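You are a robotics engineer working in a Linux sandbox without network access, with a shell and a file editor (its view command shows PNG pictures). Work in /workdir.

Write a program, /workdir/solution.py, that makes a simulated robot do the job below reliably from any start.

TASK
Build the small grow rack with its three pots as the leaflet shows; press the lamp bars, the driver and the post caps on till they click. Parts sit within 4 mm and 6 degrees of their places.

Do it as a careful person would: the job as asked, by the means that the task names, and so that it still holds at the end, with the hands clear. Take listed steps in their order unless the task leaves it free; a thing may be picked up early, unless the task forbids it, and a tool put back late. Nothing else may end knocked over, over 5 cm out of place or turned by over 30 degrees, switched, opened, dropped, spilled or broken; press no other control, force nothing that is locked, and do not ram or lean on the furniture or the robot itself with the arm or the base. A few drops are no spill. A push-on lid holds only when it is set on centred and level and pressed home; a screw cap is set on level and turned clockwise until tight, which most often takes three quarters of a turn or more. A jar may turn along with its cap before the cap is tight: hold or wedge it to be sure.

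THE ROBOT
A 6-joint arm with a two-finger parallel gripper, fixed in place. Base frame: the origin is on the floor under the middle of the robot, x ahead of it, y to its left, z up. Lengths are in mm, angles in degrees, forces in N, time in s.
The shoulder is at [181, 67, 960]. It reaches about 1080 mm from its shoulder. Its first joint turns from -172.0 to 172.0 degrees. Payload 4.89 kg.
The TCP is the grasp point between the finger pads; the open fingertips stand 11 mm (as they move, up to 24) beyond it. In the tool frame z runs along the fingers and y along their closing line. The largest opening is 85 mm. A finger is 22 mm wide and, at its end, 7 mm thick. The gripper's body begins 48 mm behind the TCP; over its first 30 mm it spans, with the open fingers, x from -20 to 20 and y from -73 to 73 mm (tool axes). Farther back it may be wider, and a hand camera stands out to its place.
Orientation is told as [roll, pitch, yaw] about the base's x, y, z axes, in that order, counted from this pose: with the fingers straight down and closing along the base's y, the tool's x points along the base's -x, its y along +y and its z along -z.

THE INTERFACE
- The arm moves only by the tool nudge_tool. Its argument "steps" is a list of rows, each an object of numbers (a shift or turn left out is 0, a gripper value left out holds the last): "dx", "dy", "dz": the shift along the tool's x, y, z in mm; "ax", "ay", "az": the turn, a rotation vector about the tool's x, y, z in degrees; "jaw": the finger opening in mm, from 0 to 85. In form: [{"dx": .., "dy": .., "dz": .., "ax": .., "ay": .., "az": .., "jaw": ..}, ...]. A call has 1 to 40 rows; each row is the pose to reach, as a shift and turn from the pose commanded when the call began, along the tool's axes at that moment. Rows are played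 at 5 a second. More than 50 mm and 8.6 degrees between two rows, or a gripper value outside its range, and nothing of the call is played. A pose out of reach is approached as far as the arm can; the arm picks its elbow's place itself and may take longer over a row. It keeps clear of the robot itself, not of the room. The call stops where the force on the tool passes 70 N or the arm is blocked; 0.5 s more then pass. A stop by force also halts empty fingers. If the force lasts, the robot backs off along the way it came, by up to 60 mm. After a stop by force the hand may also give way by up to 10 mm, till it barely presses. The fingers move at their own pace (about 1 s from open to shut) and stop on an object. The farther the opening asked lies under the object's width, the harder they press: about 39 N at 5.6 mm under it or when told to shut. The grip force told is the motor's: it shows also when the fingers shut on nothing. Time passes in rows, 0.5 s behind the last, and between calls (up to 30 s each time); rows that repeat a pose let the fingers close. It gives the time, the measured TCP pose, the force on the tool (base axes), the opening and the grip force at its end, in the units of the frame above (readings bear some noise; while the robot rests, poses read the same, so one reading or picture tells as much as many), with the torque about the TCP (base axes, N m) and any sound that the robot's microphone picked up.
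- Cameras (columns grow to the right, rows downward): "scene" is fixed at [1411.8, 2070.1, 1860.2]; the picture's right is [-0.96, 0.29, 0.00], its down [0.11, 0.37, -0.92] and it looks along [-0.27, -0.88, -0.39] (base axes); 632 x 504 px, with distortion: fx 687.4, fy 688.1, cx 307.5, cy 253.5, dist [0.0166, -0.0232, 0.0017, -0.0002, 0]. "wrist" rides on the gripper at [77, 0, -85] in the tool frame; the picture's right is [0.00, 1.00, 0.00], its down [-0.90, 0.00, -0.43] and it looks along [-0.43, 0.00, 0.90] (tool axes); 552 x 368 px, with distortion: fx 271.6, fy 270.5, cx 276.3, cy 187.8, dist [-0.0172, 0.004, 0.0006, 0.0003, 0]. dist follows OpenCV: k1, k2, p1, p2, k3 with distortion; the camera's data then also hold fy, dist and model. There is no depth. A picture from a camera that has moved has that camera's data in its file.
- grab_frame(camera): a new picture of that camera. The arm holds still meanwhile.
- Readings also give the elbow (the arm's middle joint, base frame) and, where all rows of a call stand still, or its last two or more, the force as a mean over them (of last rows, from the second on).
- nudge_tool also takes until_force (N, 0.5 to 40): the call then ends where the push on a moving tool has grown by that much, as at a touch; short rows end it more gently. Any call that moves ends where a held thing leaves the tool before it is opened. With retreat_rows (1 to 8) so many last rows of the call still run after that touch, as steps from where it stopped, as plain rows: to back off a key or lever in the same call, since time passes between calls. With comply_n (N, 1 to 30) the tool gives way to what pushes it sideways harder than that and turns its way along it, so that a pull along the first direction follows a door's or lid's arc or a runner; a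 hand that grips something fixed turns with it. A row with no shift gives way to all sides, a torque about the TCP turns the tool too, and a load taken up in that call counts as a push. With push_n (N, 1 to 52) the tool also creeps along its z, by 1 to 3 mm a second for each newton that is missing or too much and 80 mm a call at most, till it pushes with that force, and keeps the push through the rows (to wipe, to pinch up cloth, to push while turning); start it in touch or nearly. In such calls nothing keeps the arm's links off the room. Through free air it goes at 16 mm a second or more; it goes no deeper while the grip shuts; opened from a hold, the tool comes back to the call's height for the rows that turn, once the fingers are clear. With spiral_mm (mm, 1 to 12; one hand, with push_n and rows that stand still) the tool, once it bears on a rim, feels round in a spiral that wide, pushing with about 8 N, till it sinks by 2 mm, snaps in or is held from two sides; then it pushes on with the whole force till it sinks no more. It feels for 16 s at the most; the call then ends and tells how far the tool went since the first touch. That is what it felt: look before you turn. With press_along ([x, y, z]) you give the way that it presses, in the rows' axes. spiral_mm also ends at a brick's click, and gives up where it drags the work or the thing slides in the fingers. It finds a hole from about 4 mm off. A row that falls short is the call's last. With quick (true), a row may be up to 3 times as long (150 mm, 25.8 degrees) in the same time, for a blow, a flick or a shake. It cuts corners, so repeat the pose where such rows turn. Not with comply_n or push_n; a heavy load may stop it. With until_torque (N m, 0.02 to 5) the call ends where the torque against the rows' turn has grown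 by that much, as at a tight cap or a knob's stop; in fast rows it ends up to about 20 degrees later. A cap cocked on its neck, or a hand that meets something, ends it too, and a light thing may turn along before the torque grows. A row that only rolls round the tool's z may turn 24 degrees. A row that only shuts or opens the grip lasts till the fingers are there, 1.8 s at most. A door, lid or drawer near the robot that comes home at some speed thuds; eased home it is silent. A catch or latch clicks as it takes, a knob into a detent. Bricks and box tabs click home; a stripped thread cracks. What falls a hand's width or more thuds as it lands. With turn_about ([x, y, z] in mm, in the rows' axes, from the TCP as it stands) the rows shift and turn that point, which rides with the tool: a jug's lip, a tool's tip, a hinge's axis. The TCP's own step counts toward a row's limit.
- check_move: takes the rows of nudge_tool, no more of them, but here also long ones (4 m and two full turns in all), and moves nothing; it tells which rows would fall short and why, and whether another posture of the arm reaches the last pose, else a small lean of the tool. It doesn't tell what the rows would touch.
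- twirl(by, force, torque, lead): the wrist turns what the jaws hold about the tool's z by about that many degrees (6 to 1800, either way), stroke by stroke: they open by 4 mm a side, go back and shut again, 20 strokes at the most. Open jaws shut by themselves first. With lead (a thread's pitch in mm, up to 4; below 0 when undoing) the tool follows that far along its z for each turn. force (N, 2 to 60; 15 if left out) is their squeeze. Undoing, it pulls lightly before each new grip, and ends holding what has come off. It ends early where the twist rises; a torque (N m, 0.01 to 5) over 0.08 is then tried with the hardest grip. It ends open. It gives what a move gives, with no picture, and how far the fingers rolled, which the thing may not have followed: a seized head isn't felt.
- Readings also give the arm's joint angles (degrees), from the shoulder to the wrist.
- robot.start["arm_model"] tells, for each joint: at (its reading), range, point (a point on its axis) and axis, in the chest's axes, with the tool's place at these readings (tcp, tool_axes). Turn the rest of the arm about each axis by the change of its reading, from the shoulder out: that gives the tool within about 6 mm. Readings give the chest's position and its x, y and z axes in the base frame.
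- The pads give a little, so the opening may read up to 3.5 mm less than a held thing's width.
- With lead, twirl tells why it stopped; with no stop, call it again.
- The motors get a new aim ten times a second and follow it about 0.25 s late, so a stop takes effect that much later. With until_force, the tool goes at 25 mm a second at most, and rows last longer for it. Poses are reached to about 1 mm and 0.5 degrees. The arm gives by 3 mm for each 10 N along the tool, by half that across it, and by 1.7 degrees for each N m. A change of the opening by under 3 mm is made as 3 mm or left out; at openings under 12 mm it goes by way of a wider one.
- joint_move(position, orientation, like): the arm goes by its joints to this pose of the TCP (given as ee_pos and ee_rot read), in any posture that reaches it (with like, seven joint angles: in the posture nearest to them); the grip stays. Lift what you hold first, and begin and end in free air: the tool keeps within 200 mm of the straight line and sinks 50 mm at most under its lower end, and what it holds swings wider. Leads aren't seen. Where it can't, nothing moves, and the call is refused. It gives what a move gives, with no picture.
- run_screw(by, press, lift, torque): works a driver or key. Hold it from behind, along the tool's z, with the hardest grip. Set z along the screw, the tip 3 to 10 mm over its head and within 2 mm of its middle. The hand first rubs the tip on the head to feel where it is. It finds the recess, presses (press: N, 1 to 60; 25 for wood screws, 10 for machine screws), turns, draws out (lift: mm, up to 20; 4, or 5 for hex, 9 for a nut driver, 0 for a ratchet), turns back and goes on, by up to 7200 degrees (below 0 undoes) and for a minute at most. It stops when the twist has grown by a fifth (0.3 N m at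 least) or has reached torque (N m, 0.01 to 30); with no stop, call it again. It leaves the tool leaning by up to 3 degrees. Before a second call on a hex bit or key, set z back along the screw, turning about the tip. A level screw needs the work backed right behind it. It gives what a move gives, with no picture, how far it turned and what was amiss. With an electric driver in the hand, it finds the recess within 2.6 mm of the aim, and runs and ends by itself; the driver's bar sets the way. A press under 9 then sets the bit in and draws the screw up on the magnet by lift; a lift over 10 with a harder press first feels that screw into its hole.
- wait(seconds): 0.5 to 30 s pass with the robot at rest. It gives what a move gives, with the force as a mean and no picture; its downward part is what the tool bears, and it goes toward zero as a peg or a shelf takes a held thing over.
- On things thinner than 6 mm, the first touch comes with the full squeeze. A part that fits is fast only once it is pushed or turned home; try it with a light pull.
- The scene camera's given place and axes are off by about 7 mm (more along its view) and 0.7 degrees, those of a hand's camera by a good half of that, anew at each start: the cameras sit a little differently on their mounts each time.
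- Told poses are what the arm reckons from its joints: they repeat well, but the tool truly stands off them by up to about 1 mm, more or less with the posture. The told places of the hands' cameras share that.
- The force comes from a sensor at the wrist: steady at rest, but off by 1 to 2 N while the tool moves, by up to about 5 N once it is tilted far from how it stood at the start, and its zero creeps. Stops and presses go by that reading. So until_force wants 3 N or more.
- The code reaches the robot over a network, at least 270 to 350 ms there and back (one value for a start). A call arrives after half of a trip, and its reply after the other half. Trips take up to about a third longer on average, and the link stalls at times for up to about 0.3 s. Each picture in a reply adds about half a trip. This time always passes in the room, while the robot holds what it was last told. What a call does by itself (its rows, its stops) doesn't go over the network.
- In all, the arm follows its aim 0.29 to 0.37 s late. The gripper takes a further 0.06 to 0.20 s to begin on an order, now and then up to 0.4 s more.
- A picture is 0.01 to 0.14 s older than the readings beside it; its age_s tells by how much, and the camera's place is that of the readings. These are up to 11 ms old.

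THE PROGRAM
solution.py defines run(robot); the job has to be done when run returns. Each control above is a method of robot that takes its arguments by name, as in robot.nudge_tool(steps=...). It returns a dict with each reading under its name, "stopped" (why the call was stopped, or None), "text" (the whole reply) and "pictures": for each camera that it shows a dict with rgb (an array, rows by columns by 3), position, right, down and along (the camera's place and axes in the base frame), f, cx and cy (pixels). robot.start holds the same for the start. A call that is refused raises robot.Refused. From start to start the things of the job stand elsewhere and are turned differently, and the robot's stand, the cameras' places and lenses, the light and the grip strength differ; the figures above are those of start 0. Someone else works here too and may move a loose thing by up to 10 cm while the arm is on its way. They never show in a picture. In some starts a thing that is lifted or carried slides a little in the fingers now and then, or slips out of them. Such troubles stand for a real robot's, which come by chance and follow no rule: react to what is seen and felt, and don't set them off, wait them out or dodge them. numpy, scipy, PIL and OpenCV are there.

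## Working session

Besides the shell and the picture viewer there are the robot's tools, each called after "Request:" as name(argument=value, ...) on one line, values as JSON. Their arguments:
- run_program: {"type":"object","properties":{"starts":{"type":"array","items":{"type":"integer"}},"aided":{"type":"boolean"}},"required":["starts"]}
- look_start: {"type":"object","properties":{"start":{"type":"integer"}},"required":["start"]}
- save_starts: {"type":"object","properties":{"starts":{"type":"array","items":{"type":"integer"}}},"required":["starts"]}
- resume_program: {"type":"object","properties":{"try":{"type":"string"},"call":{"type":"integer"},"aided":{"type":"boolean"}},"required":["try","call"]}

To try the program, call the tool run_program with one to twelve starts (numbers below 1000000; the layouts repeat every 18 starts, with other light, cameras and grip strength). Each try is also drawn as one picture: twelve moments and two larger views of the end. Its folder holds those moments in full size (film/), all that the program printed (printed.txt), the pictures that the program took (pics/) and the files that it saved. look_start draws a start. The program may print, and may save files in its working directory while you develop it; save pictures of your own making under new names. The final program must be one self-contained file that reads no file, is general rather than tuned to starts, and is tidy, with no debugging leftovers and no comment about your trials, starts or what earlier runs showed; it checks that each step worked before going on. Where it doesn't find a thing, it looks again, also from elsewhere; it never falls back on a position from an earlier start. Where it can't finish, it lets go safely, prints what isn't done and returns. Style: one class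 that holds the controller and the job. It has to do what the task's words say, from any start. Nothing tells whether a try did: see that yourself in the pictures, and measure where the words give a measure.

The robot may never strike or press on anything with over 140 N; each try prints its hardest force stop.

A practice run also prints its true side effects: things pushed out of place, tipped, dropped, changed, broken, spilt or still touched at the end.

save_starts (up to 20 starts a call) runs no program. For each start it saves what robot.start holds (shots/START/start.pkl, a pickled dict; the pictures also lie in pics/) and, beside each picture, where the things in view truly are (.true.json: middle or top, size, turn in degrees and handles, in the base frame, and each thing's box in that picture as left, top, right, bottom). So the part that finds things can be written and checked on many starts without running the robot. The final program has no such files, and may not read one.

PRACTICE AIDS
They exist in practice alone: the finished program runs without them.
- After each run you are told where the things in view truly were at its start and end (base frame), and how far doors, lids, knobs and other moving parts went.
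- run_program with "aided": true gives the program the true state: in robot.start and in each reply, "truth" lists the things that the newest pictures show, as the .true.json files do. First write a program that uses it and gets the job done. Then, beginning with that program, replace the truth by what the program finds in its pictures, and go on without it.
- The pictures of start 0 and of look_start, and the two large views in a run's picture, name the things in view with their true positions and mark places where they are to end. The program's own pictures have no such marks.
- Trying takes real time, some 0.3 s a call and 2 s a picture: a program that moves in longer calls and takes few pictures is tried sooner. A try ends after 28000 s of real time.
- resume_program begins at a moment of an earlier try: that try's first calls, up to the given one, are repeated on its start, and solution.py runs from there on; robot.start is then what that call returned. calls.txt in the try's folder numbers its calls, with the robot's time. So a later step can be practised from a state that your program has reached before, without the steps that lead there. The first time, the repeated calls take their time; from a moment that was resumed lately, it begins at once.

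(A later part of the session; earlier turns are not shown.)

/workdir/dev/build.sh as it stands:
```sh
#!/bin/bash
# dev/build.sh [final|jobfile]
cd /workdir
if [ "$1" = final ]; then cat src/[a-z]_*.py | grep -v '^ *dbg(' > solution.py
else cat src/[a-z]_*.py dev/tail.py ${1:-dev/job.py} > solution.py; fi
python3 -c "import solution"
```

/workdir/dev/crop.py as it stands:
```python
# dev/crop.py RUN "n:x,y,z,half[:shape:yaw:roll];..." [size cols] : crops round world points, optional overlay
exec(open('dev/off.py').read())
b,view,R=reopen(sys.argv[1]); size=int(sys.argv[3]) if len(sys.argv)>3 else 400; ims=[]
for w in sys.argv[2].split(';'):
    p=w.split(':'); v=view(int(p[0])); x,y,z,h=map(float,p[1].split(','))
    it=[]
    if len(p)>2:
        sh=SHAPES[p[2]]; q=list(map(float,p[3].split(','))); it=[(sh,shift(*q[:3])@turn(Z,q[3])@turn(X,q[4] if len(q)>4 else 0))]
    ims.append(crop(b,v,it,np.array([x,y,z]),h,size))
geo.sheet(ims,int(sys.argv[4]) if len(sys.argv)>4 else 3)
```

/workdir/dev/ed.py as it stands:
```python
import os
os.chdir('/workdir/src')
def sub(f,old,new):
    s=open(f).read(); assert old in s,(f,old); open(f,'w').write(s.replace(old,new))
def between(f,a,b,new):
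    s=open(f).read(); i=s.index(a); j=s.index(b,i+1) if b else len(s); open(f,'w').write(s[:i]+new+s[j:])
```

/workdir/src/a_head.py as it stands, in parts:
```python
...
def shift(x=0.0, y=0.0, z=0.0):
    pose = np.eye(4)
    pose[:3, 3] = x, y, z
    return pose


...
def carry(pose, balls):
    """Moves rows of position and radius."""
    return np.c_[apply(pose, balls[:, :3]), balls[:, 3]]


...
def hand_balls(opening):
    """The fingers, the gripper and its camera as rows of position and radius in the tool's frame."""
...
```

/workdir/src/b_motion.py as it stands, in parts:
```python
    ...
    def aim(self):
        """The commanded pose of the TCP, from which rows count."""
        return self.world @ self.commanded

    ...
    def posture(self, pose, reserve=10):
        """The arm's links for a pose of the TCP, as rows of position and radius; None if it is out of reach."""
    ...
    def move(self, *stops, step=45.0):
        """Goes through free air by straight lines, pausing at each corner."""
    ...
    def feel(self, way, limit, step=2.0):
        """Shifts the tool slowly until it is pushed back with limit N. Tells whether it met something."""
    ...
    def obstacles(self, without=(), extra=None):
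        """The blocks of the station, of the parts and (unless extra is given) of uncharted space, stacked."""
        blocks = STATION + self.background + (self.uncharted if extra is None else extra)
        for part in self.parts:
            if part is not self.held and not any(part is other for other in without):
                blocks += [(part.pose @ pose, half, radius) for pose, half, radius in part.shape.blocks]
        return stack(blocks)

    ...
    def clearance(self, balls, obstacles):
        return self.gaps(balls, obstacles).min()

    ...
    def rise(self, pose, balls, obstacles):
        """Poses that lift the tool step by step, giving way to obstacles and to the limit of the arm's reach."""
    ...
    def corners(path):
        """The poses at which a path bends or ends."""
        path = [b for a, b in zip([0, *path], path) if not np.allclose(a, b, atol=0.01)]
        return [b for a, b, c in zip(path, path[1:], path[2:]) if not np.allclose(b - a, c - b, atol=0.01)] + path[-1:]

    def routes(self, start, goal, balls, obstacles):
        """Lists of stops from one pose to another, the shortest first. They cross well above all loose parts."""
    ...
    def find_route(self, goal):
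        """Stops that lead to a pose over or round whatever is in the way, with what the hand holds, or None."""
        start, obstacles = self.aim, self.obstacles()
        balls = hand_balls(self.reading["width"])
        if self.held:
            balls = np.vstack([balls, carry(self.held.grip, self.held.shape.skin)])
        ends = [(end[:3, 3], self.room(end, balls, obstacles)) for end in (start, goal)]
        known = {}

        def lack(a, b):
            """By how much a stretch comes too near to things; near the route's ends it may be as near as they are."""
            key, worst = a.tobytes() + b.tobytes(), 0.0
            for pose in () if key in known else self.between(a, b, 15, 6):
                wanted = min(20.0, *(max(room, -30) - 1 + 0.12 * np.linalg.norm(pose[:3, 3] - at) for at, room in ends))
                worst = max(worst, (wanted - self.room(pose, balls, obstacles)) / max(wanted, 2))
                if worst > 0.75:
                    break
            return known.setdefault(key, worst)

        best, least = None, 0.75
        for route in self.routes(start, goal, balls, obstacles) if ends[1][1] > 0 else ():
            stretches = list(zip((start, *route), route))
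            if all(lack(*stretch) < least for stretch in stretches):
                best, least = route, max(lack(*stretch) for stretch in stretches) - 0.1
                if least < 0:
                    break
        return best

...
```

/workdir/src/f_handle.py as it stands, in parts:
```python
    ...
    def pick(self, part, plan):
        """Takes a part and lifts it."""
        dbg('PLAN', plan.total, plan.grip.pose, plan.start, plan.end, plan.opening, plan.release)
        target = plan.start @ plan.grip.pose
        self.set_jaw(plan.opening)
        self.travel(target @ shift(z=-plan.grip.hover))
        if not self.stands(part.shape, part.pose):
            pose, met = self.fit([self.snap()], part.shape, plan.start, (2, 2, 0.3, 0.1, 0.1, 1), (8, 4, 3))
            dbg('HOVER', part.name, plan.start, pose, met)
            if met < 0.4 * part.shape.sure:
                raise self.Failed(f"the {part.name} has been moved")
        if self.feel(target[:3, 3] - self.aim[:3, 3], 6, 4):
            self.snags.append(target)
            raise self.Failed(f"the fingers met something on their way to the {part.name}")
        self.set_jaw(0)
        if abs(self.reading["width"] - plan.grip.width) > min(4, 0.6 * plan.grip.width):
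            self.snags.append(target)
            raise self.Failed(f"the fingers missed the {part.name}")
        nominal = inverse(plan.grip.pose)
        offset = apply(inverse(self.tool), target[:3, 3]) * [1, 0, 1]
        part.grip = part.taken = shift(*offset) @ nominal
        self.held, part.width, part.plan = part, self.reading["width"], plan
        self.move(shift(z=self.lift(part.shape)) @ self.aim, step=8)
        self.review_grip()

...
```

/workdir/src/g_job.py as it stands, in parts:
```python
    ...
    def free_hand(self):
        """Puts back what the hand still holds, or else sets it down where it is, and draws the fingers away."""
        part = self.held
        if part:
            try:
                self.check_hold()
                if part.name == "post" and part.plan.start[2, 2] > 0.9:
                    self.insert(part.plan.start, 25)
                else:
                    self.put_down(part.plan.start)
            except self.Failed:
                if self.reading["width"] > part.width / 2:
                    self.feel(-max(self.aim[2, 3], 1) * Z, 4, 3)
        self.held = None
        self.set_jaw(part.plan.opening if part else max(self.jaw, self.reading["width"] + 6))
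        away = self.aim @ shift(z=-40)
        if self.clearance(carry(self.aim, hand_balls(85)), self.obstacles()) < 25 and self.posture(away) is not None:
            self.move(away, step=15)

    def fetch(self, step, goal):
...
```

View /workdir/runs/028_start14/film.png

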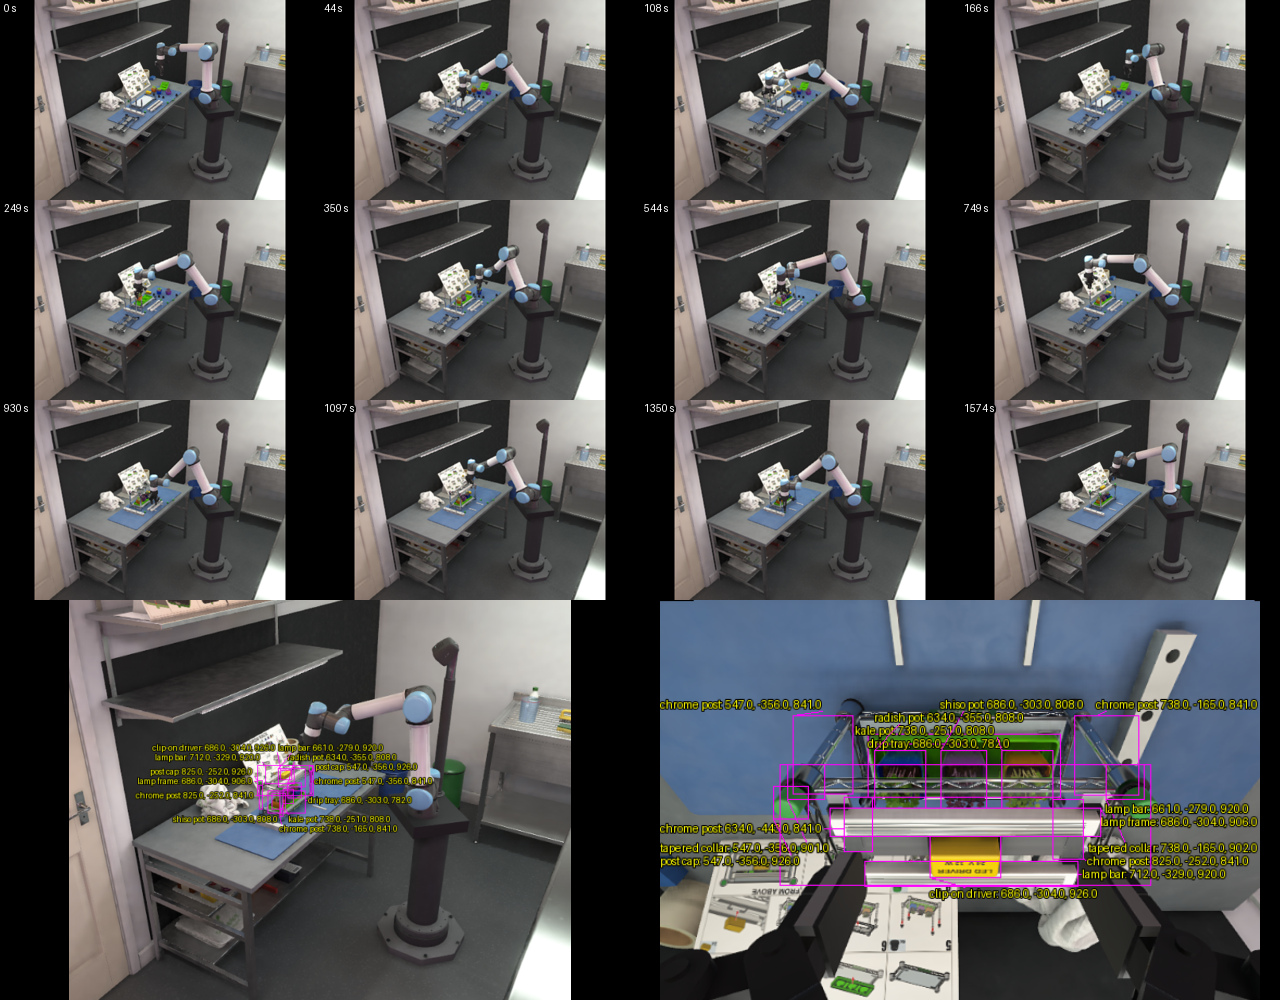

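```bash
cd /workdir; export OMP_NUM_THREADS=1; grep "^parts" runs/028_start14/log.txt | sed 's/.*radish pot [^]]*]//' | grep -oE "(bar|cap|driver) [^]]*]" | tr '\n' ' '; echo; sed -n '/#373 /,/#376 /p' runs/028_start14/log.txt | cut -c1-150;  grep -A5 "HOVER bar \[-1.6 -130.3 7.3" runs/028_start14/log.txt | cut -c1-150; python3 dev/crop.py 028_start14 "372:0,-140,20,60;369:0,-140,15,130" 400 2
```

```text
bar [-6.0 -167.2 8.7|2.0 0.4 0.2] bar [-0.2 -129.4 7.0|3.6 -0.1 -0.0] driver [210.0 70.5 -0.8|-0.0 0.4 90.1] cap [-155.1 -124.7 -0.1|1.6 2.1 -0.3] cap [222.9 -225.3 1.8|87.5 -0.4 0.3] cap [126.7 -219.5 -0.1|-0.4 0.4 -0.3] cap [-49.7 153.8 -3.8|25.4 -4.4 29.8] bar [-5.7 -167.0 7.9|2.6 -0.2 0.2] bar [-1.5 -130.0 7.3|1.8 -0.2 0.1] driver [196.3 55.2 29.3|96.8 89.1 96.1] cap [-155.1 -125.0 -0.1|-1.2 2.9 -0.1] cap [126.9 -219.1 0.5|0.7 1.5 -1.0] cap [222.5 -225.0 1.6|84.2 -1.3 0.9] cap [140.2 -121.5 10.7|91.5 -0.3 0.5] 
  #373 t928.3 n6 {'until_force': 6} [-1.6 -130.1 40.7|0.0 -0.2 -0.0] w 30.5 g 0.0 F [0.8 0.4 1.5] stopped in row 6: FORCE; 
TROUBLE the fingers met something on their way to the bar
  #374 t929.9 n2  [-1.6 -130.1 40.7|0.1 -0.2 -0.0] w 36.4 g 0.0 F [0.5 0.4 0.7]
  #375 t931.7 n4  [-1.7 -130.0 80.4|0.1 -0.2 -0.0] w 36.4 g 0.1 F [0.2 0.4 0.5]
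  #376 t935.7 n15  [421.1 -135.6 248.5|0.0 7.4 89.9] w 36.4 g 0.0 F [-1.2  0.2  0. ]
HOVER bar [-1.6 -130.3 7.3|0.0 0.0 0.2] [-1.4 -129.7 7.4|0.0 0.0 0.1] 0.96
  #398 t989.0 n5 {'until_force': 6} [-1.4 -129.9 38.7|-0.1 0.0 0.4] w 30.0 g 0.0 F [-0.3  0.6  0.6]
  #399 t991.0 n2  [-1.3 -130.0 38.8|-0.1 0.0 0.4] w 19.9 g 32.2 F [0.  0.4 0.7]
  #400 t992.8 n4  [-1.3 -130.0 58.4|-0.1 0.0 0.4] w 19.9 g 31.6 F [-0.3  0.6 -1.1]
  #401 pic
GRIP bar [ 0.02  0.48 -0.58] [0.14 0.14 0.2 ] [1.   0.88 0.88 0.73]
```

View /workdir/tmp/a.png

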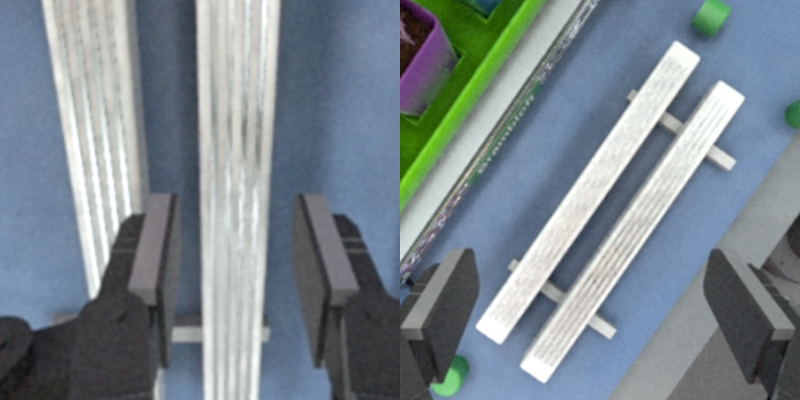

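```bash
cd /workdir; export OMP_NUM_THREADS=1; python3 - <<'E'
exec(open('dev/ed.py').read())
sub('f_handle.py',"""        if self.feel(target[:3, 3] - self.aim[:3, 3], 6, 4):
""","""        if all(self.feel(target[:3, 3] - self.aim[:3, 3], 6, step) for step in (4, 2)):
""")
sub('g_job.py',"""        away = self.aim @ shift(z=-40)
        if self.clearance(carry(self.aim, hand_balls(85)), self.obstacles()) < 25 and self.posture(away) is not None:
            self.move(away, step=15)
""","""        balls, obstacles = hand_balls(self.reading["width"]), self.obstacles(extra=[])
        away = self.aim @ shift(z=-25)
        if self.room(away, balls, obstacles) > min(self.room(self.aim, balls, obstacles), 10) - 1:
            self.move(away, step=10)
        self.move(*self.corners([pose for k, pose in enumerate(self.rise(self.aim, balls, obstacles))
                                 if k < 3 or pose[2, 3] < 170]), step=25)
""")
sub('b_motion.py',"""        ends = [(end[:3, 3], self.room(end, balls, obstacles)) for end in (start, goal)]
""","""        ends = [(end[:3, 3], self.clearance(carry(end, balls), obstacles) if end is start and self.posture(end) is None
                 else self.room(end, balls, obstacles)) for end in (start, goal)]
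""")
sub('b_motion.py',"""min(20.0, *(max(room, -30) - 1 + 0.12 * np.linalg.norm(pose[:3, 3] - at) for at, room in ends))""",
"""min(20.0, *(room - 1 + (0.12 - min(room, 0) / 60) * np.linalg.norm(pose[:3, 3] - at)
                                     for at, room in ends))""")
sub('b_motion.py',"""        best, least = None, 0.75
        for route in self.routes(start, goal, balls, obstacles) if ends[1][1] > 0 else ():
""","""        best, least = None, 0.75
        for route in self.routes(start, goal, balls, obstacles):
""")
sub('b_motion.py',"""        known = {}
""","""        if ends[1][1] <= 0:
            return None
        known = {}
""")
E
dev/build.sh
```

```text
(no output)
```

Request:
run_program(starts=[19,20,21,22,23,27,29,30,31,34,35,36])

```text
start 19: the program ran to its end; ended at 1233 s after 508 calls; force stops 0; side effects: none; picture: runs/029_start19/film.png
truly, at the start (base frame, mm): drip tray middle [376.0, -545.0, 758.0], turned 93.0 degrees; kale pot middle [516.0, -467.0, 780.0], turned -138.0 degrees; shiso pot middle [378.0, -320.0, 780.0], turned -12.0 degrees; radish pot middle [439.0, -385.0, 780.0], turned 98.0 degrees; chrome post middle [746.0, 10.0, 835.0], turned -135.0 degrees; tapered collar middle [312.0, -388.0, 758.0], turned 126.0 degrees; chrome post middle [792.0, -36.0, 835.0], turned -135.0 degrees; tapered collar middle [290.0, -344.0, 758.0], turned -47.0 degrees; chrome post middle [838.0, -81.0, 835.0], turned -135.0 degrees; tapered collar middle [496.0, -338.0, 758.0], turned -135.0 degrees; chrome post middle [884.0, -127.0, 835.0], turned -135.0 degrees; tapered collar middle [539.0, -381.0, 758.0], turned -135.0 degrees; lamp frame middle [943.0, 128.0, 760.0], turned 171.0 degrees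; lamp bar middle [578.0, -144.0, 763.0], turned 42.0 degrees; lamp bar middle [581.0, 10.0, 748.0], turned 49.0 degrees; clip-on driver middle [608.0, -430.0, 762.0], turned -70.0 degrees
truly, at the end (base frame, mm): drip tray middle [686.0, -234.0, 782.0], turned -135.0 degrees; kale pot middle [738.0, -182.0, 808.0], turned -135.0 degrees; shiso pot middle [685.0, -233.0, 808.0], turned -135.0 degrees; radish pot middle [633.0, -285.0, 808.0], turned 45.0 degrees; chrome post middle [738.0, -94.0, 841.0], turned -135.0 degrees; chrome post middle [547.0, -285.0, 841.0], turned -135.0 degrees; tapered collar middle [737.0, -94.0, 901.0], turned -44.0 degrees; chrome post middle [825.0, -182.0, 841.0], turned -135.0 degrees; tapered collar middle [547.0, -285.0, 901.0], turned -118.0 degrees; chrome post middle [634.0, -373.0, 841.0], turned -135.0 degrees; lamp frame middle [686.0, -233.0, 906.0], turned 45.0 degrees; lamp bar middle [711.0, -259.0, 920.0], turned 45.0 degrees; lamp bar middle [660.0, -208.0, 920.0], turned -135.0 degrees; clip-on driver middle [686.0, -233.0, 926.0], turned -135.0 degrees; post cap middle [825.0, -182.0, 926.0], turned 131.0 degrees; post cap middle [547.0, -285.0, 926.0], turned 0.0 degrees
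Trying again: the shiso pot isn't where it was seen.
The rack is built.

start 20: the program ran to its end; ended at 3114 s after 1297 calls; force stops 0; side effects: none; picture: runs/029_start20/film.png
truly, at the start (base frame, mm): drip tray middle [276.0, -690.0, 756.0], turned -31.0 degrees; kale pot middle [443.0, -634.0, 780.0], turned 136.0 degrees; shiso pot middle [327.0, -499.0, 780.0], turned 55.0 degrees; radish pot middle [382.0, -544.0, 780.0], turned -132.0 degrees; chrome post middle [675.0, -131.0, 835.0], turned -135.0 degrees; tapered collar middle [274.0, -543.0, 758.0], turned 137.0 degrees; chrome post middle [721.0, -177.0, 835.0], turned -135.0 degrees; tapered collar middle [396.0, -380.0, 758.0], turned 136.0 degrees; chrome post middle [767.0, -223.0, 835.0], turned -135.0 degrees; tapered collar middle [219.0, -499.0, 758.0], turned -63.0 degrees; chrome post middle [813.0, -269.0, 835.0], turned -135.0 degrees; tapered collar middle [468.0, -522.0, 758.0], turned -135.0 degrees; lamp frame middle [890.0, -44.0, 760.0], turned 172.0 degrees; lamp bar middle [523.0, -283.0, 763.0], turned -135.0 degrees; lamp bar middle [458.0, -170.0, 750.0], turned 50.0 degrees; clip-on driver middle [516.0, -573.0, 762.0], turned -45.0 degrees
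truly, at the end (base frame, mm): drip tray middle [615.0, -376.0, 782.0], turned 45.0 degrees; kale pot middle [667.0, -324.0, 808.0], turned 135.0 degrees; shiso pot middle [614.0, -377.0, 808.0], turned 135.0 degrees; radish pot middle [563.0, -428.0, 808.0], turned -45.0 degrees; chrome post middle [667.0, -236.0, 841.0], turned -135.0 degrees; chrome post middle [476.0, -426.0, 841.0], turned -135.0 degrees; tapered collar middle [476.0, -427.0, 901.0], turned 139.0 degrees; chrome post middle [754.0, -323.0, 841.0], turned -135.0 degrees; tapered collar middle [667.0, -236.0, 901.0], turned -61.0 degrees; chrome post middle [563.0, -514.0, 841.0], turned -135.0 degrees; lamp frame middle [615.0, -375.0, 906.0], turned -135.0 degrees; lamp bar middle [641.0, -401.0, 920.0], turned 45.0 degrees; lamp bar middle [761.0, -88.0, 758.0], turned 136.0 degrees; clip-on driver middle [516.0, -573.0, 762.0], turned -45.0 degrees; post cap middle [310.0, -368.0, 756.0], turned -99.0 degrees; post cap middle [639.0, -195.0, 756.0], turned -3.0 degrees
Trying again: the bar can't be taken.
Trying again: the bar can't be taken.
Trying again: the bar can't be taken.
Trying again: the bar can't be taken.
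Trying again: the bar can't be taken.
Trying again: the bar can't be taken.
Stopped: the bar can't be taken. Not done: bar 2, driver, cap 1, cap 2, cap 3, cap 4.

start 21: the program ran to its end; ended at 1171 s after 490 calls; force stops 0; side effects: none; picture: runs/029_start21/film.png
truly, at the start (base frame, mm): drip tray middle [363.0, -557.0, 756.0], turned -36.0 degrees; kale pot middle [528.0, -507.0, 780.0], turned 86.0 degrees; shiso pot middle [309.0, -366.0, 780.0], turned 159.0 degrees; radish pot middle [452.0, -385.0, 780.0], turned -137.0 degrees; chrome post middle [746.0, 11.0, 835.0], turned -135.0 degrees; tapered collar middle [412.0, -253.0, 758.0], turned -135.0 degrees; chrome post middle [792.0, -35.0, 835.0], turned -135.0 degrees; tapered collar middle [445.0, -223.0, 758.0], turned 59.0 degrees; chrome post middle [838.0, -81.0, 835.0], turned -135.0 degrees; tapered collar middle [496.0, -338.0, 758.0], turned -135.0 degrees; chrome post middle [884.0, -127.0, 835.0], turned -135.0 degrees; tapered collar middle [385.0, -347.0, 758.0], turned 24.0 degrees; lamp frame middle [940.0, 119.0, 760.0], turned 13.0 degrees; lamp bar middle [594.0, -141.0, 763.0], turned -135.0 degrees; lamp bar middle [555.0, -103.0, 763.0], turned -135.0 degrees; clip-on driver middle [573.0, -421.0, 762.0], turned 30.0 degrees
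truly, at the end (base frame, mm): drip tray middle [685.0, -234.0, 782.0], turned 45.0 degrees; kale pot middle [736.0, -182.0, 808.0], turned 45.0 degrees; shiso pot middle [684.0, -234.0, 808.0], turned -135.0 degrees; radish pot middle [633.0, -285.0, 808.0], turned -45.0 degrees; chrome post middle [738.0, -94.0, 841.0], turned -135.0 degrees; chrome post middle [547.0, -285.0, 841.0], turned -135.0 degrees; tapered collar middle [547.0, -285.0, 901.0], turned 62.0 degrees; chrome post middle [825.0, -182.0, 841.0], turned -135.0 degrees; chrome post middle [634.0, -373.0, 841.0], turned -136.0 degrees; tapered collar middle [738.0, -94.0, 901.0], turned 24.0 degrees; lamp frame middle [686.0, -233.0, 906.0], turned 45.0 degrees; lamp bar middle [711.0, -258.0, 920.0], turned -135.0 degrees; lamp bar middle [661.0, -208.0, 920.0], turned -135.0 degrees; clip-on driver middle [686.0, -233.0, 926.0], turned 45.0 degrees; post cap middle [547.0, -285.0, 926.0], turned -27.0 degrees; post cap middle [738.0, -95.0, 926.0], turned -180.0 degrees
The rack is built.

start 22: the program ran to its end; ended at 1197 s after 512 calls; force stops 0; side effects: none; picture: runs/029_start22/film.png
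truly, at the start (base frame, mm): drip tray middle [464.0, -673.0, 758.0], turned 105.0 degrees; kale pot middle [587.0, -608.0, 780.0], turned -138.0 degrees; shiso pot middle [436.0, -470.0, 780.0], turned 40.0 degrees; radish pot middle [538.0, -547.0, 780.0], turned 106.0 degrees; chrome post middle [817.0, -131.0, 835.0], turned -135.0 degrees; tapered collar middle [482.0, -395.0, 758.0], turned -135.0 degrees; chrome post middle [863.0, -177.0, 835.0], turned -135.0 degrees; tapered collar middle [538.0, -433.0, 758.0], turned 55.0 degrees; chrome post middle [909.0, -223.0, 835.0], turned -135.0 degrees; tapered collar middle [567.0, -479.0, 758.0], turned -135.0 degrees; chrome post middle [955.0, -269.0, 835.0], turned -135.0 degrees; tapered collar middle [610.0, -522.0, 758.0], turned -135.0 degrees; lamp frame middle [1022.0, -22.0, 760.0], turned 134.0 degrees; lamp bar middle [665.0, -283.0, 763.0], turned -135.0 degrees; lamp bar middle [626.0, -244.0, 763.0], turned -135.0 degrees; clip-on driver middle [658.0, -573.0, 762.0], turned -45.0 degrees
truly, at the end (base frame, mm): drip tray middle [757.0, -376.0, 782.0], turned -135.0 degrees; kale pot middle [809.0, -325.0, 808.0], turned -135.0 degrees; shiso pot middle [756.0, -376.0, 808.0], turned -45.0 degrees; radish pot middle [704.0, -427.0, 808.0], turned 45.0 degrees; chrome post middle [809.0, -235.0, 841.0], turned -135.0 degrees; tapered collar middle [809.0, -235.0, 901.0], turned -135.0 degrees; chrome post middle [617.0, -426.0, 841.0], turned -135.0 degrees; chrome post middle [896.0, -323.0, 841.0], turned -135.0 degrees; tapered collar middle [617.0, -426.0, 901.0], turned -119.0 degrees; chrome post middle [705.0, -514.0, 841.0], turned -135.0 degrees; lamp frame middle [756.0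, -375.0, 906.0], turned -135.0 degrees; lamp bar middle [782.0, -400.0, 920.0], turned -135.0 degrees; lamp bar middle [731.0, -349.0, 920.0], turned -135.0 degrees; clip-on driver middle [756.0, -375.0, 926.0], turned -135.0 degrees; post cap middle [705.0, -514.0, 926.0], turned -112.0 degrees; post cap middle [896.0, -323.0, 926.0], turned 96.0 degrees
Trying again: the radish pot isn't where it was seen.
The rack is built.

start 23: the program ran to its end; ended at 3174 s after 1292 calls; force stops 0; side effects: none; picture: runs/029_start23/film.png
truly, at the start (base frame, mm): drip tray middle [340.0, -549.0, 756.0], turned -21.0 degrees; kale pot middle [532.0, -487.0, 780.0], turned 178.0 degrees; shiso pot middle [389.0, -339.0, 780.0], turned -135.0 degrees; radish pot middle [453.0, -403.0, 780.0], turned -132.0 degrees; chrome post middle [746.0, 11.0, 835.0], turned -135.0 degrees; tapered collar middle [412.0, -253.0, 758.0], turned -135.0 degrees; chrome post middle [792.0, -35.0, 835.0], turned -135.0 degrees; tapered collar middle [454.0, -296.0, 758.0], turned -135.0 degrees; chrome post middle [838.0, -81.0, 835.0], turned -135.0 degrees; tapered collar middle [496.0, -338.0, 758.0], turned -135.0 degrees; chrome post middle [884.0, -127.0, 835.0], turned -135.0 degrees; tapered collar middle [524.0, -375.0, 758.0], turned -70.0 degrees; lamp frame middle [908.0, 98.0, 760.0], turned 47.0 degrees; lamp bar middle [594.0, -141.0, 763.0], turned -135.0 degrees; lamp bar middle [444.0, -114.0, 750.0], turned 46.0 degrees; clip-on driver middle [587.0, -431.0, 762.0], turned -45.0 degrees
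truly, at the end (base frame, mm): drip tray middle [686.0, -234.0, 782.0], turned 45.0 degrees; kale pot middle [738.0, -182.0, 808.0], turned 135.0 degrees; shiso pot middle [686.0, -235.0, 808.0], turned -45.0 degrees; radish pot middle [635.0, -286.0, 808.0], turned -45.0 degrees; chrome post middle [738.0, -94.0, 841.0], turned -135.0 degrees; tapered collar middle [738.0, -94.0, 901.0], turned -136.0 degrees; chrome post middle [547.0, -285.0, 841.0], turned -135.0 degrees; chrome post middle [825.0, -182.0, 841.0], turned -135.0 degrees; tapered collar middle [547.0, -285.0, 901.0], turned -120.0 degrees; chrome post middle [634.0, -373.0, 841.0], turned -135.0 degrees; lamp frame middle [686.0, -234.0, 906.0], turned -135.0 degrees; lamp bar middle [712.0, -259.0, 920.0], turned -135.0 degrees; lamp bar middle [431.0, -349.0, 758.0], turned 165.0 degrees; clip-on driver middle [587.0, -431.0, 762.0], turned -45.0 degrees; post cap middle [488.0, -255.0, 756.0], turned -135.0 degrees; post cap middle [723.0, -13.0, 756.0], turned -49.0 degrees
Trying again: the bar can't be taken.
Trying again: the bar can't be taken.
Trying again: the bar can't be taken.
Trying again: the bar can't be taken.
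Trying again: the bar can't be taken.
Trying again: the bar can't be taken.
Stopped: the bar can't be taken. Not done: bar 2, driver, cap 1, cap 2, cap 3, cap 4.

start 27: the program ran to its end; ended at 1175 s after 493 calls; force stops 0; side effects: none; picture: runs/029_start27/film.png
truly, at the start (base frame, mm): drip tray middle [476.0, -610.0, 758.0], turned -21.0 degrees; kale pot middle [638.0, -581.0, 780.0], turned -63.0 degrees; shiso pot middle [461.0, -397.0, 780.0], turned 23.0 degrees; radish pot middle [557.0, -491.0, 780.0], turned -112.0 degrees; chrome post middle [852.0, -96.0, 835.0], turned -135.0 degrees; tapered collar middle [493.0, -323.0, 758.0], turned -120.0 degrees; chrome post middle [898.0, -142.0, 835.0], turned -135.0 degrees; tapered collar middle [525.0, -366.0, 758.0], turned 92.0 degrees; chrome post middle [944.0, -188.0, 835.0], turned -135.0 degrees; tapered collar middle [602.0, -444.0, 758.0], turned -135.0 degrees; chrome post middle [990.0, -234.0, 835.0], turned -135.0 degrees; tapered collar middle [645.0, -487.0, 758.0], turned -135.0 degrees; lamp frame middle [1010.0, 3.0, 760.0], turned 114.0 degrees; lamp bar middle [700.0, -248.0, 763.0], turned -135.0 degrees; lamp bar middle [630.0, -231.0, 763.0], turned 35.0 degrees; clip-on driver middle [693.0, -538.0, 762.0], turned -45.0 degrees
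truly, at the end (base frame, mm): drip tray middle [793.0, -339.0, 782.0], turned 45.0 degrees; kale pot middle [845.0, -288.0, 808.0], turned -45.0 degrees; shiso pot middle [792.0, -339.0, 808.0], turned 134.0 degrees; radish pot middle [740.0, -390.0, 808.0], turned -45.0 degrees; chrome post middle [844.0, -200.0, 841.0], turned -135.0 degrees; tapered collar middle [843.0, -200.0, 901.0], turned -121.0 degrees; chrome post middle [653.0, -391.0, 841.0], turned -135.0 degrees; chrome post middle [931.0, -288.0, 841.0], turned -135.0 degrees; tapered collar middle [653.0, -391.0, 901.0], turned -120.0 degrees; chrome post middle [740.0, -479.0, 841.0], turned -165.0 degrees; lamp frame middle [792.0, -339.0, 906.0], turned 45.0 degrees; lamp bar middle [817.0, -365.0, 920.0], turned 45.0 degrees; lamp bar middle [766.0, -314.0, 920.0], turned -135.0 degrees; clip-on driver middle [792.0, -339.0, 926.0], turned -135.0 degrees; post cap middle [931.0, -288.0, 926.0], turned 161.0 degrees; post cap middle [653.0, -391.0, 926.0], turned -2.0 degrees
The rack is built.

start 29: the program ran to its end; ended at 1274 s after 541 calls; force stops 0; side effects: none; picture: runs/029_start29/film.png
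truly, at the start (base frame, mm): drip tray middle [448.0, -653.0, 756.0], turned 111.0 degrees; kale pot middle [622.0, -573.0, 780.0], turned -138.0 degrees; shiso pot middle [495.0, -446.0, 780.0], turned -135.0 degrees; radish pot middle [546.0, -506.0, 780.0], turned -89.0 degrees; chrome post middle [852.0, -96.0, 835.0], turned -135.0 degrees; tapered collar middle [489.0, -349.0, 758.0], turned -77.0 degrees; chrome post middle [898.0, -142.0, 835.0], turned -135.0 degrees; tapered collar middle [582.0, -369.0, 758.0], turned 27.0 degrees; chrome post middle [944.0, -188.0, 835.0], turned -135.0 degrees; tapered collar middle [602.0, -444.0, 758.0], turned -135.0 degrees; chrome post middle [990.0, -234.0, 835.0], turned -135.0 degrees; lamp frame middle [1059.0, -4.0, 760.0], turned -118.0 degrees; lamp bar middle [700.0, -248.0, 763.0], turned -135.0 degrees; lamp bar middle [634.0, -157.0, 748.0], turned 44.0 degrees; clip-on driver middle [693.0, -538.0, 762.0], turned -45.0 degrees; post cap middle [842.0, -149.0, 756.0], turned 132.0 degrees
truly, at the end (base frame, mm): drip tray middle [792.0, -340.0, 782.0], turned -135.0 degrees; kale pot middle [843.0, -288.0, 808.0], turned -135.0 degrees; shiso pot middle [790.0, -340.0, 808.0], turned -45.0 degrees; radish pot middle [739.0, -391.0, 808.0], turned -45.0 degrees; chrome post middle [844.0, -201.0, 841.0], turned -135.0 degrees; tapered collar middle [843.0, -201.0, 901.0], turned -74.0 degrees; chrome post middle [653.0, -391.0, 841.0], turned -135.0 degrees; chrome post middle [931.0, -288.0, 841.0], turned -105.0 degrees; tapered collar middle [652.0, -391.0, 901.0], turned -118.0 degrees; chrome post middle [740.0, -479.0, 841.0], turned -165.0 degrees; lamp frame middle [791.0, -339.0,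 906.0], turned -135.0 degrees; lamp bar middle [817.0, -365.0, 920.0], turned 45.0 degrees; lamp bar middle [766.0, -314.0, 920.0], turned -135.0 degrees; clip-on driver middle [791.0, -339.0, 926.0], turned -135.0 degrees; post cap middle [653.0, -391.0, 926.0], turned 80.0 degrees; post cap middle [844.0, -201.0, 926.0], turned -7.0 degrees
Trying again: the radish pot isn't where it was seen.
The rack is built.

start 30: the program ran to its end; ended at 1260 s after 517 calls; force stops 0; side effects: none; picture: runs/029_start30/film.png
truly, at the start (base frame, mm): drip tray middle [382.0, -403.0, 758.0], turned -45.0 degrees; kale pot middle [535.0, -421.0, 780.0], turned 88.0 degrees; shiso pot middle [358.0, -222.0, 780.0], turned -46.0 degrees; radish pot middle [453.0, -332.0, 780.0], turned -132.0 degrees; chrome post middle [746.0, 81.0, 835.0], turned -135.0 degrees; tapered collar middle [390.0, -168.0, 758.0], turned 124.0 degrees; chrome post middle [792.0, 35.0, 835.0], turned -135.0 degrees; tapered collar middle [454.0, -225.0, 758.0], turned -135.0 degrees; chrome post middle [838.0, -11.0, 835.0], turned -135.0 degrees; tapered collar middle [496.0, -267.0, 758.0], turned -135.0 degrees; chrome post middle [884.0, -57.0, 835.0], turned -135.0 degrees; tapered collar middle [539.0, -322.0, 758.0], turned -64.0 degrees; lamp frame middle [906.0, 187.0, 760.0], turned 157.0 degrees; lamp bar middle [594.0, -71.0, 763.0], turned -135.0 degrees; lamp bar middle [555.0, -32.0, 763.0], turned -135.0 degrees; clip-on driver middle [587.0, -361.0, 762.0], turned -45.0 degrees
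truly, at the end (base frame, mm): drip tray middle [687.0, -162.0, 782.0], turned 45.0 degrees; kale pot middle [738.0, -109.0, 808.0], turned 45.0 degrees; shiso pot middle [687.0, -160.0, 808.0], turned 45.0 degrees; radish pot middle [635.0, -213.0, 808.0], turned -45.0 degrees; chrome post middle [738.0, -23.0, 841.0], turned -137.0 degrees; tapered collar middle [738.0, -23.0, 901.0], turned 123.0 degrees; chrome post middle [547.0, -214.0, 841.0], turned -135.0 degrees; chrome post middle [825.0, -111.0, 841.0], turned -135.0 degrees; tapered collar middle [547.0, -214.0, 901.0], turned -120.0 degrees; chrome post middle [634.0, -302.0, 841.0], turned -136.0 degrees; lamp frame middle [686.0, -162.0, 906.0], turned -135.0 degrees; lamp bar middle [711.0, -187.0, 920.0], turned 45.0 degrees; lamp bar middle [660.0, -137.0, 920.0], turned -135.0 degrees; clip-on driver middle [686.0, -162.0, 926.0], turned -135.0 degrees; post cap middle [547.0, -214.0, 926.0], turned 171.0 degrees; post cap middle [738.0, -23.0, 926.0], turned 41.0 degrees
The rack is built.

start 31: the program ran to its end; ended at 1166 s after 495 calls; force stops 0; side effects: none; picture: runs/029_start31/film.png
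truly, at the start (base frame, mm): drip tray middle [346.0, -580.0, 758.0], turned -45.0 degrees; kale pot middle [481.0, -573.0, 780.0], turned -138.0 degrees; shiso pot middle [354.0, -445.0, 780.0], turned -135.0 degrees; radish pot middle [417.0, -509.0, 780.0], turned -132.0 degrees; chrome post middle [711.0, -95.0, 835.0], turned -135.0 degrees; tapered collar middle [365.0, -342.0, 758.0], turned -124.0 degrees; chrome post middle [757.0, -141.0, 835.0], turned -135.0 degrees; tapered collar middle [465.0, -370.0, 758.0], turned -34.0 degrees; chrome post middle [803.0, -187.0, 835.0], turned -135.0 degrees; tapered collar middle [461.0, -444.0, 758.0], turned -135.0 degrees; chrome post middle [849.0, -233.0, 835.0], turned -135.0 degrees; tapered collar middle [503.0, -486.0, 758.0], turned -135.0 degrees; lamp frame middle [909.0, -52.0, 760.0], turned 148.0 degrees; lamp bar middle [559.0, -247.0, 763.0], turned -135.0 degrees; lamp bar middle [520.0, -209.0, 763.0], turned -135.0 degrees; clip-on driver middle [552.0, -537.0, 762.0], turned -45.0 degrees
truly, at the end (base frame, mm): drip tray middle [650.0, -339.0, 782.0], turned 45.0 degrees; kale pot middle [702.0, -288.0, 808.0], turned -135.0 degrees; shiso pot middle [650.0, -340.0, 808.0], turned -46.0 degrees; radish pot middle [598.0, -391.0, 808.0], turned -45.0 degrees; chrome post middle [702.0, -201.0, 841.0], turned -135.0 degrees; tapered collar middle [702.0, -200.0, 901.0], turned -127.0 degrees; chrome post middle [511.0, -391.0, 841.0], turned -135.0 degrees; tapered collar middle [511.0, -391.0, 901.0], turned -51.0 degrees; chrome post middle [790.0, -288.0, 841.0], turned -135.0 degrees; chrome post middle [599.0, -479.0, 841.0], turned -135.0 degrees; lamp frame middle [650.0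, -339.0, 906.0], turned 45.0 degrees; lamp bar middle [676.0, -365.0, 920.0], turned -135.0 degrees; lamp bar middle [625.0, -314.0, 920.0], turned -135.0 degrees; clip-on driver middle [650.0, -339.0, 926.0], turned -135.0 degrees; post cap middle [790.0, -288.0, 926.0], turned 87.0 degrees; post cap middle [511.0, -391.0, 926.0], turned -172.0 degrees
The rack is built.

start 34: the program ran to its end; ended at 1361 s after 566 calls; force stops 0; side effects: none; picture: runs/029_start34/film.png
truly, at the start (base frame, mm): drip tray middle [307.0, -642.0, 757.0], turned -162.0 degrees; kale pot middle [480.0, -542.0, 780.0], turned -136.0 degrees; shiso pot middle [318.0, -410.0, 780.0], turned -135.0 degrees; radish pot middle [382.0, -474.0, 780.0], turned -132.0 degrees; chrome post middle [675.0, -60.0, 835.0], turned -135.0 degrees; tapered collar middle [222.0, -402.0, 758.0], turned -111.0 degrees; chrome post middle [721.0, -106.0, 835.0], turned -135.0 degrees; tapered collar middle [364.0, -330.0, 758.0], turned -3.0 degrees; chrome post middle [767.0, -152.0, 835.0], turned -135.0 degrees; tapered collar middle [426.0, -409.0, 758.0], turned -135.0 degrees; chrome post middle [813.0, -198.0, 835.0], turned -135.0 degrees; tapered collar middle [468.0, -451.0, 758.0], turned -135.0 degrees; lamp frame middle [916.0, -37.0, 760.0], turned -42.0 degrees; lamp bar middle [523.0, -212.0, 763.0], turned -135.0 degrees; lamp bar middle [484.0, -173.0, 763.0], turned -135.0 degrees; clip-on driver middle [537.0, -499.0, 762.0], turned 132.0 degrees
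truly, at the end (base frame, mm): drip tray middle [616.0, -305.0, 782.0], turned -135.0 degrees; kale pot middle [666.0, -252.0, 808.0], turned -135.0 degrees; shiso pot middle [616.0, -304.0, 808.0], turned 136.0 degrees; radish pot middle [564.0, -357.0, 808.0], turned 135.0 degrees; chrome post middle [667.0, -165.0, 841.0], turned -135.0 degrees; tapered collar middle [667.0, -166.0, 901.0], turned -112.0 degrees; chrome post middle [476.0, -356.0, 841.0], turned -135.0 degrees; tapered collar middle [476.0, -356.0, 901.0], turned -3.0 degrees; chrome post middle [755.0, -253.0, 841.0], turned -135.0 degrees; chrome post middle [564.0, -444.0, 841.0], turned -136.0 degrees; lamp frame middle [615.0, -305.0, 906.0], turned 45.0 degrees; lamp bar middle [641.0, -330.0, 920.0], turned -135.0 degrees; lamp bar middle [590.0, -279.0, 920.0], turned -135.0 degrees; clip-on driver middle [615.0, -305.0, 926.0], turned 45.0 degrees; post cap middle [564.0, -444.0, 926.0], turned -105.0 degrees; post cap middle [755.0, -252.0, 926.0], turned 91.0 degrees
Trying again: the tray won't go into its place.
Trying again: the collar isn't where it was seen.
The rack is built.

start 35: the program ran to its end; ended at 38 s after 32 calls; force stops 0; side effects: none; picture: runs/029_start35/film.png
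truly, at the start (base frame, mm): drip tray middle [344.0, -646.0, 758.0], turned 141.0 degrees; kale pot middle [470.0, -599.0, 780.0], turned 22.0 degrees; shiso pot middle [334.0, -407.0, 780.0], turned -140.0 degrees; radish pot middle [417.0, -509.0, 780.0], turned -132.0 degrees; chrome post middle [711.0, -95.0, 835.0], turned -135.0 degrees; tapered collar middle [376.0, -359.0, 758.0], turned -135.0 degrees; chrome post middle [757.0, -141.0, 835.0], turned -135.0 degrees; tapered collar middle [419.0, -402.0, 758.0], turned -135.0 degrees; chrome post middle [803.0, -187.0, 835.0], turned -135.0 degrees; chrome post middle [849.0, -233.0, 835.0], turned -135.0 degrees; tapered collar middle [503.0, -486.0, 758.0], turned -135.0 degrees; lamp frame middle [859.0, -60.0, 760.0], turned -45.0 degrees; lamp bar middle [559.0, -247.0, 763.0], turned -135.0 degrees; lamp bar middle [448.0, -202.0, 748.0], turned -136.0 degrees; clip-on driver middle [568.0, -561.0, 762.0], turned 20.0 degrees; post cap middle [453.0, -361.0, 756.0], turned -135.0 degrees
truly, at the end (base frame, mm): drip tray middle [344.0, -646.0, 758.0], turned 141.0 degrees; kale pot middle [470.0, -599.0, 780.0], turned 22.0 degrees; shiso pot middle [334.0, -407.0, 780.0], turned -140.0 degrees; radish pot middle [417.0, -509.0, 780.0], turned -132.0 degrees; chrome post middle [711.0, -95.0, 835.0], turned -135.0 degrees; tapered collar middle [376.0, -359.0, 758.0], turned -135.0 degrees; chrome post middle [757.0, -141.0, 835.0], turned -135.0 degrees; tapered collar middle [419.0, -402.0, 758.0], turned -135.0 degrees; chrome post middle [803.0, -187.0, 835.0], turned -135.0 degrees; chrome post middle [849.0, -233.0, 835.0], turned -135.0 degrees; tapered collar middle [503.0, -486.0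, 758.0], turned -135.0 degrees; lamp frame middle [859.0, -60.0, 760.0], turned -45.0 degrees; lamp bar middle [559.0, -247.0, 763.0], turned -135.0 degrees; lamp bar middle [448.0, -202.0, 748.0], turned -136.0 degrees; clip-on driver middle [568.0, -561.0, 762.0], turned 20.0 degrees; post cap middle [453.0, -361.0, 756.0], turned -135.0 degrees
Trying again: the arm fell short of a pose.
Trying again: the arm fell short of a pose.
Trying again: the arm fell short of a pose.
Trying again: the arm fell short of a pose.
Trying again: the arm fell short of a pose.
Trying again: the arm fell short of a pose.
Stopped: the arm fell short of a pose. Not done: tray, kale pot, shiso pot, radish pot, post 1, post 2, post 3, post 4, collar 1, collar 2, collar 3, collar 4, frame, bar 1, bar 2, driver, cap 1, cap 2, cap 3, cap 4.

start 36: the program ran to its end; ended at 1312 s after 575 calls; force stops 0; side effects: none; picture: runs/029_start36/film.png
truly, at the start (base frame, mm): drip tray middle [437.0, -655.0, 756.0], turned -125.0 degrees; kale pot middle [622.0, -573.0, 780.0], turned -138.0 degrees; shiso pot middle [495.0, -446.0, 780.0], turned -135.0 degrees; radish pot middle [452.0, -393.0, 780.0], turned -44.0 degrees; chrome post middle [852.0, -96.0, 835.0], turned -135.0 degrees; tapered collar middle [479.0, -337.0, 758.0], turned 85.0 degrees; chrome post middle [898.0, -142.0, 835.0], turned -135.0 degrees; tapered collar middle [560.0, -402.0, 758.0], turned -135.0 degrees; chrome post middle [944.0, -188.0, 835.0], turned -135.0 degrees; tapered collar middle [616.0, -442.0, 758.0], turned 63.0 degrees; chrome post middle [990.0, -234.0, 835.0], turned -135.0 degrees; tapered collar middle [518.0, -509.0, 758.0], turned -110.0 degrees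; lamp frame middle [1059.0, -31.0, 760.0], turned 71.0 degrees; lamp bar middle [700.0, -248.0, 763.0], turned -135.0 degrees; lamp bar middle [671.0, -127.0, 754.0], turned 53.0 degrees; clip-on driver middle [693.0, -538.0, 762.0], turned -45.0 degrees
truly, at the end (base frame, mm): drip tray middle [792.0, -341.0, 782.0], turned 45.0 degrees; kale pot middle [844.0, -289.0, 808.0], turned -135.0 degrees; shiso pot middle [792.0, -341.0, 808.0], turned -46.0 degrees; radish pot middle [740.0, -392.0, 808.0], turned 45.0 degrees; chrome post middle [843.0, -200.0, 841.0], turned -135.0 degrees; tapered collar middle [479.0, -337.0, 758.0], turned 85.0 degrees; chrome post middle [653.0, -391.0, 841.0], turned -135.0 degrees; tapered collar middle [653.0, -391.0, 901.0], turned -135.0 degrees; chrome post middle [931.0, -288.0, 841.0], turned -135.0 degrees; tapered collar middle [740.0, -479.0, 901.0], turned 92.0 degrees; chrome post middle [740.0, -479.0, 841.0], turned -165.0 degrees; tapered collar middle [932.0, -288.0, 901.0], turned -110.0 degrees; lamp frame middle [1059.0, -31.0, 760.0], turned 71.0 degrees; lamp bar middle [700.0, -248.0, 763.0], turned -135.0 degrees; lamp bar middle [671.0, -127.0, 754.0], turned 53.0 degrees; clip-on driver middle [693.0, -538.0, 762.0], turned -45.0 degrees
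Trying again: the collar isn't where it was seen.
Trying again: the collar isn't where it was seen.
Trying again: the collar isn't where it was seen.
Trying again: no collar is to be seen.
Trying again: no collar is to be seen.
Trying again: no collar is to be seen.
Trying again: no collar is to be seen.
Trying again: no collar is to be seen.
Trying again: no collar is to be seen.
Stopped: no collar is to be seen. Not done: collar 4, frame, bar 1, bar 2, driver, cap 1, cap 2, cap 3, cap 4.
```

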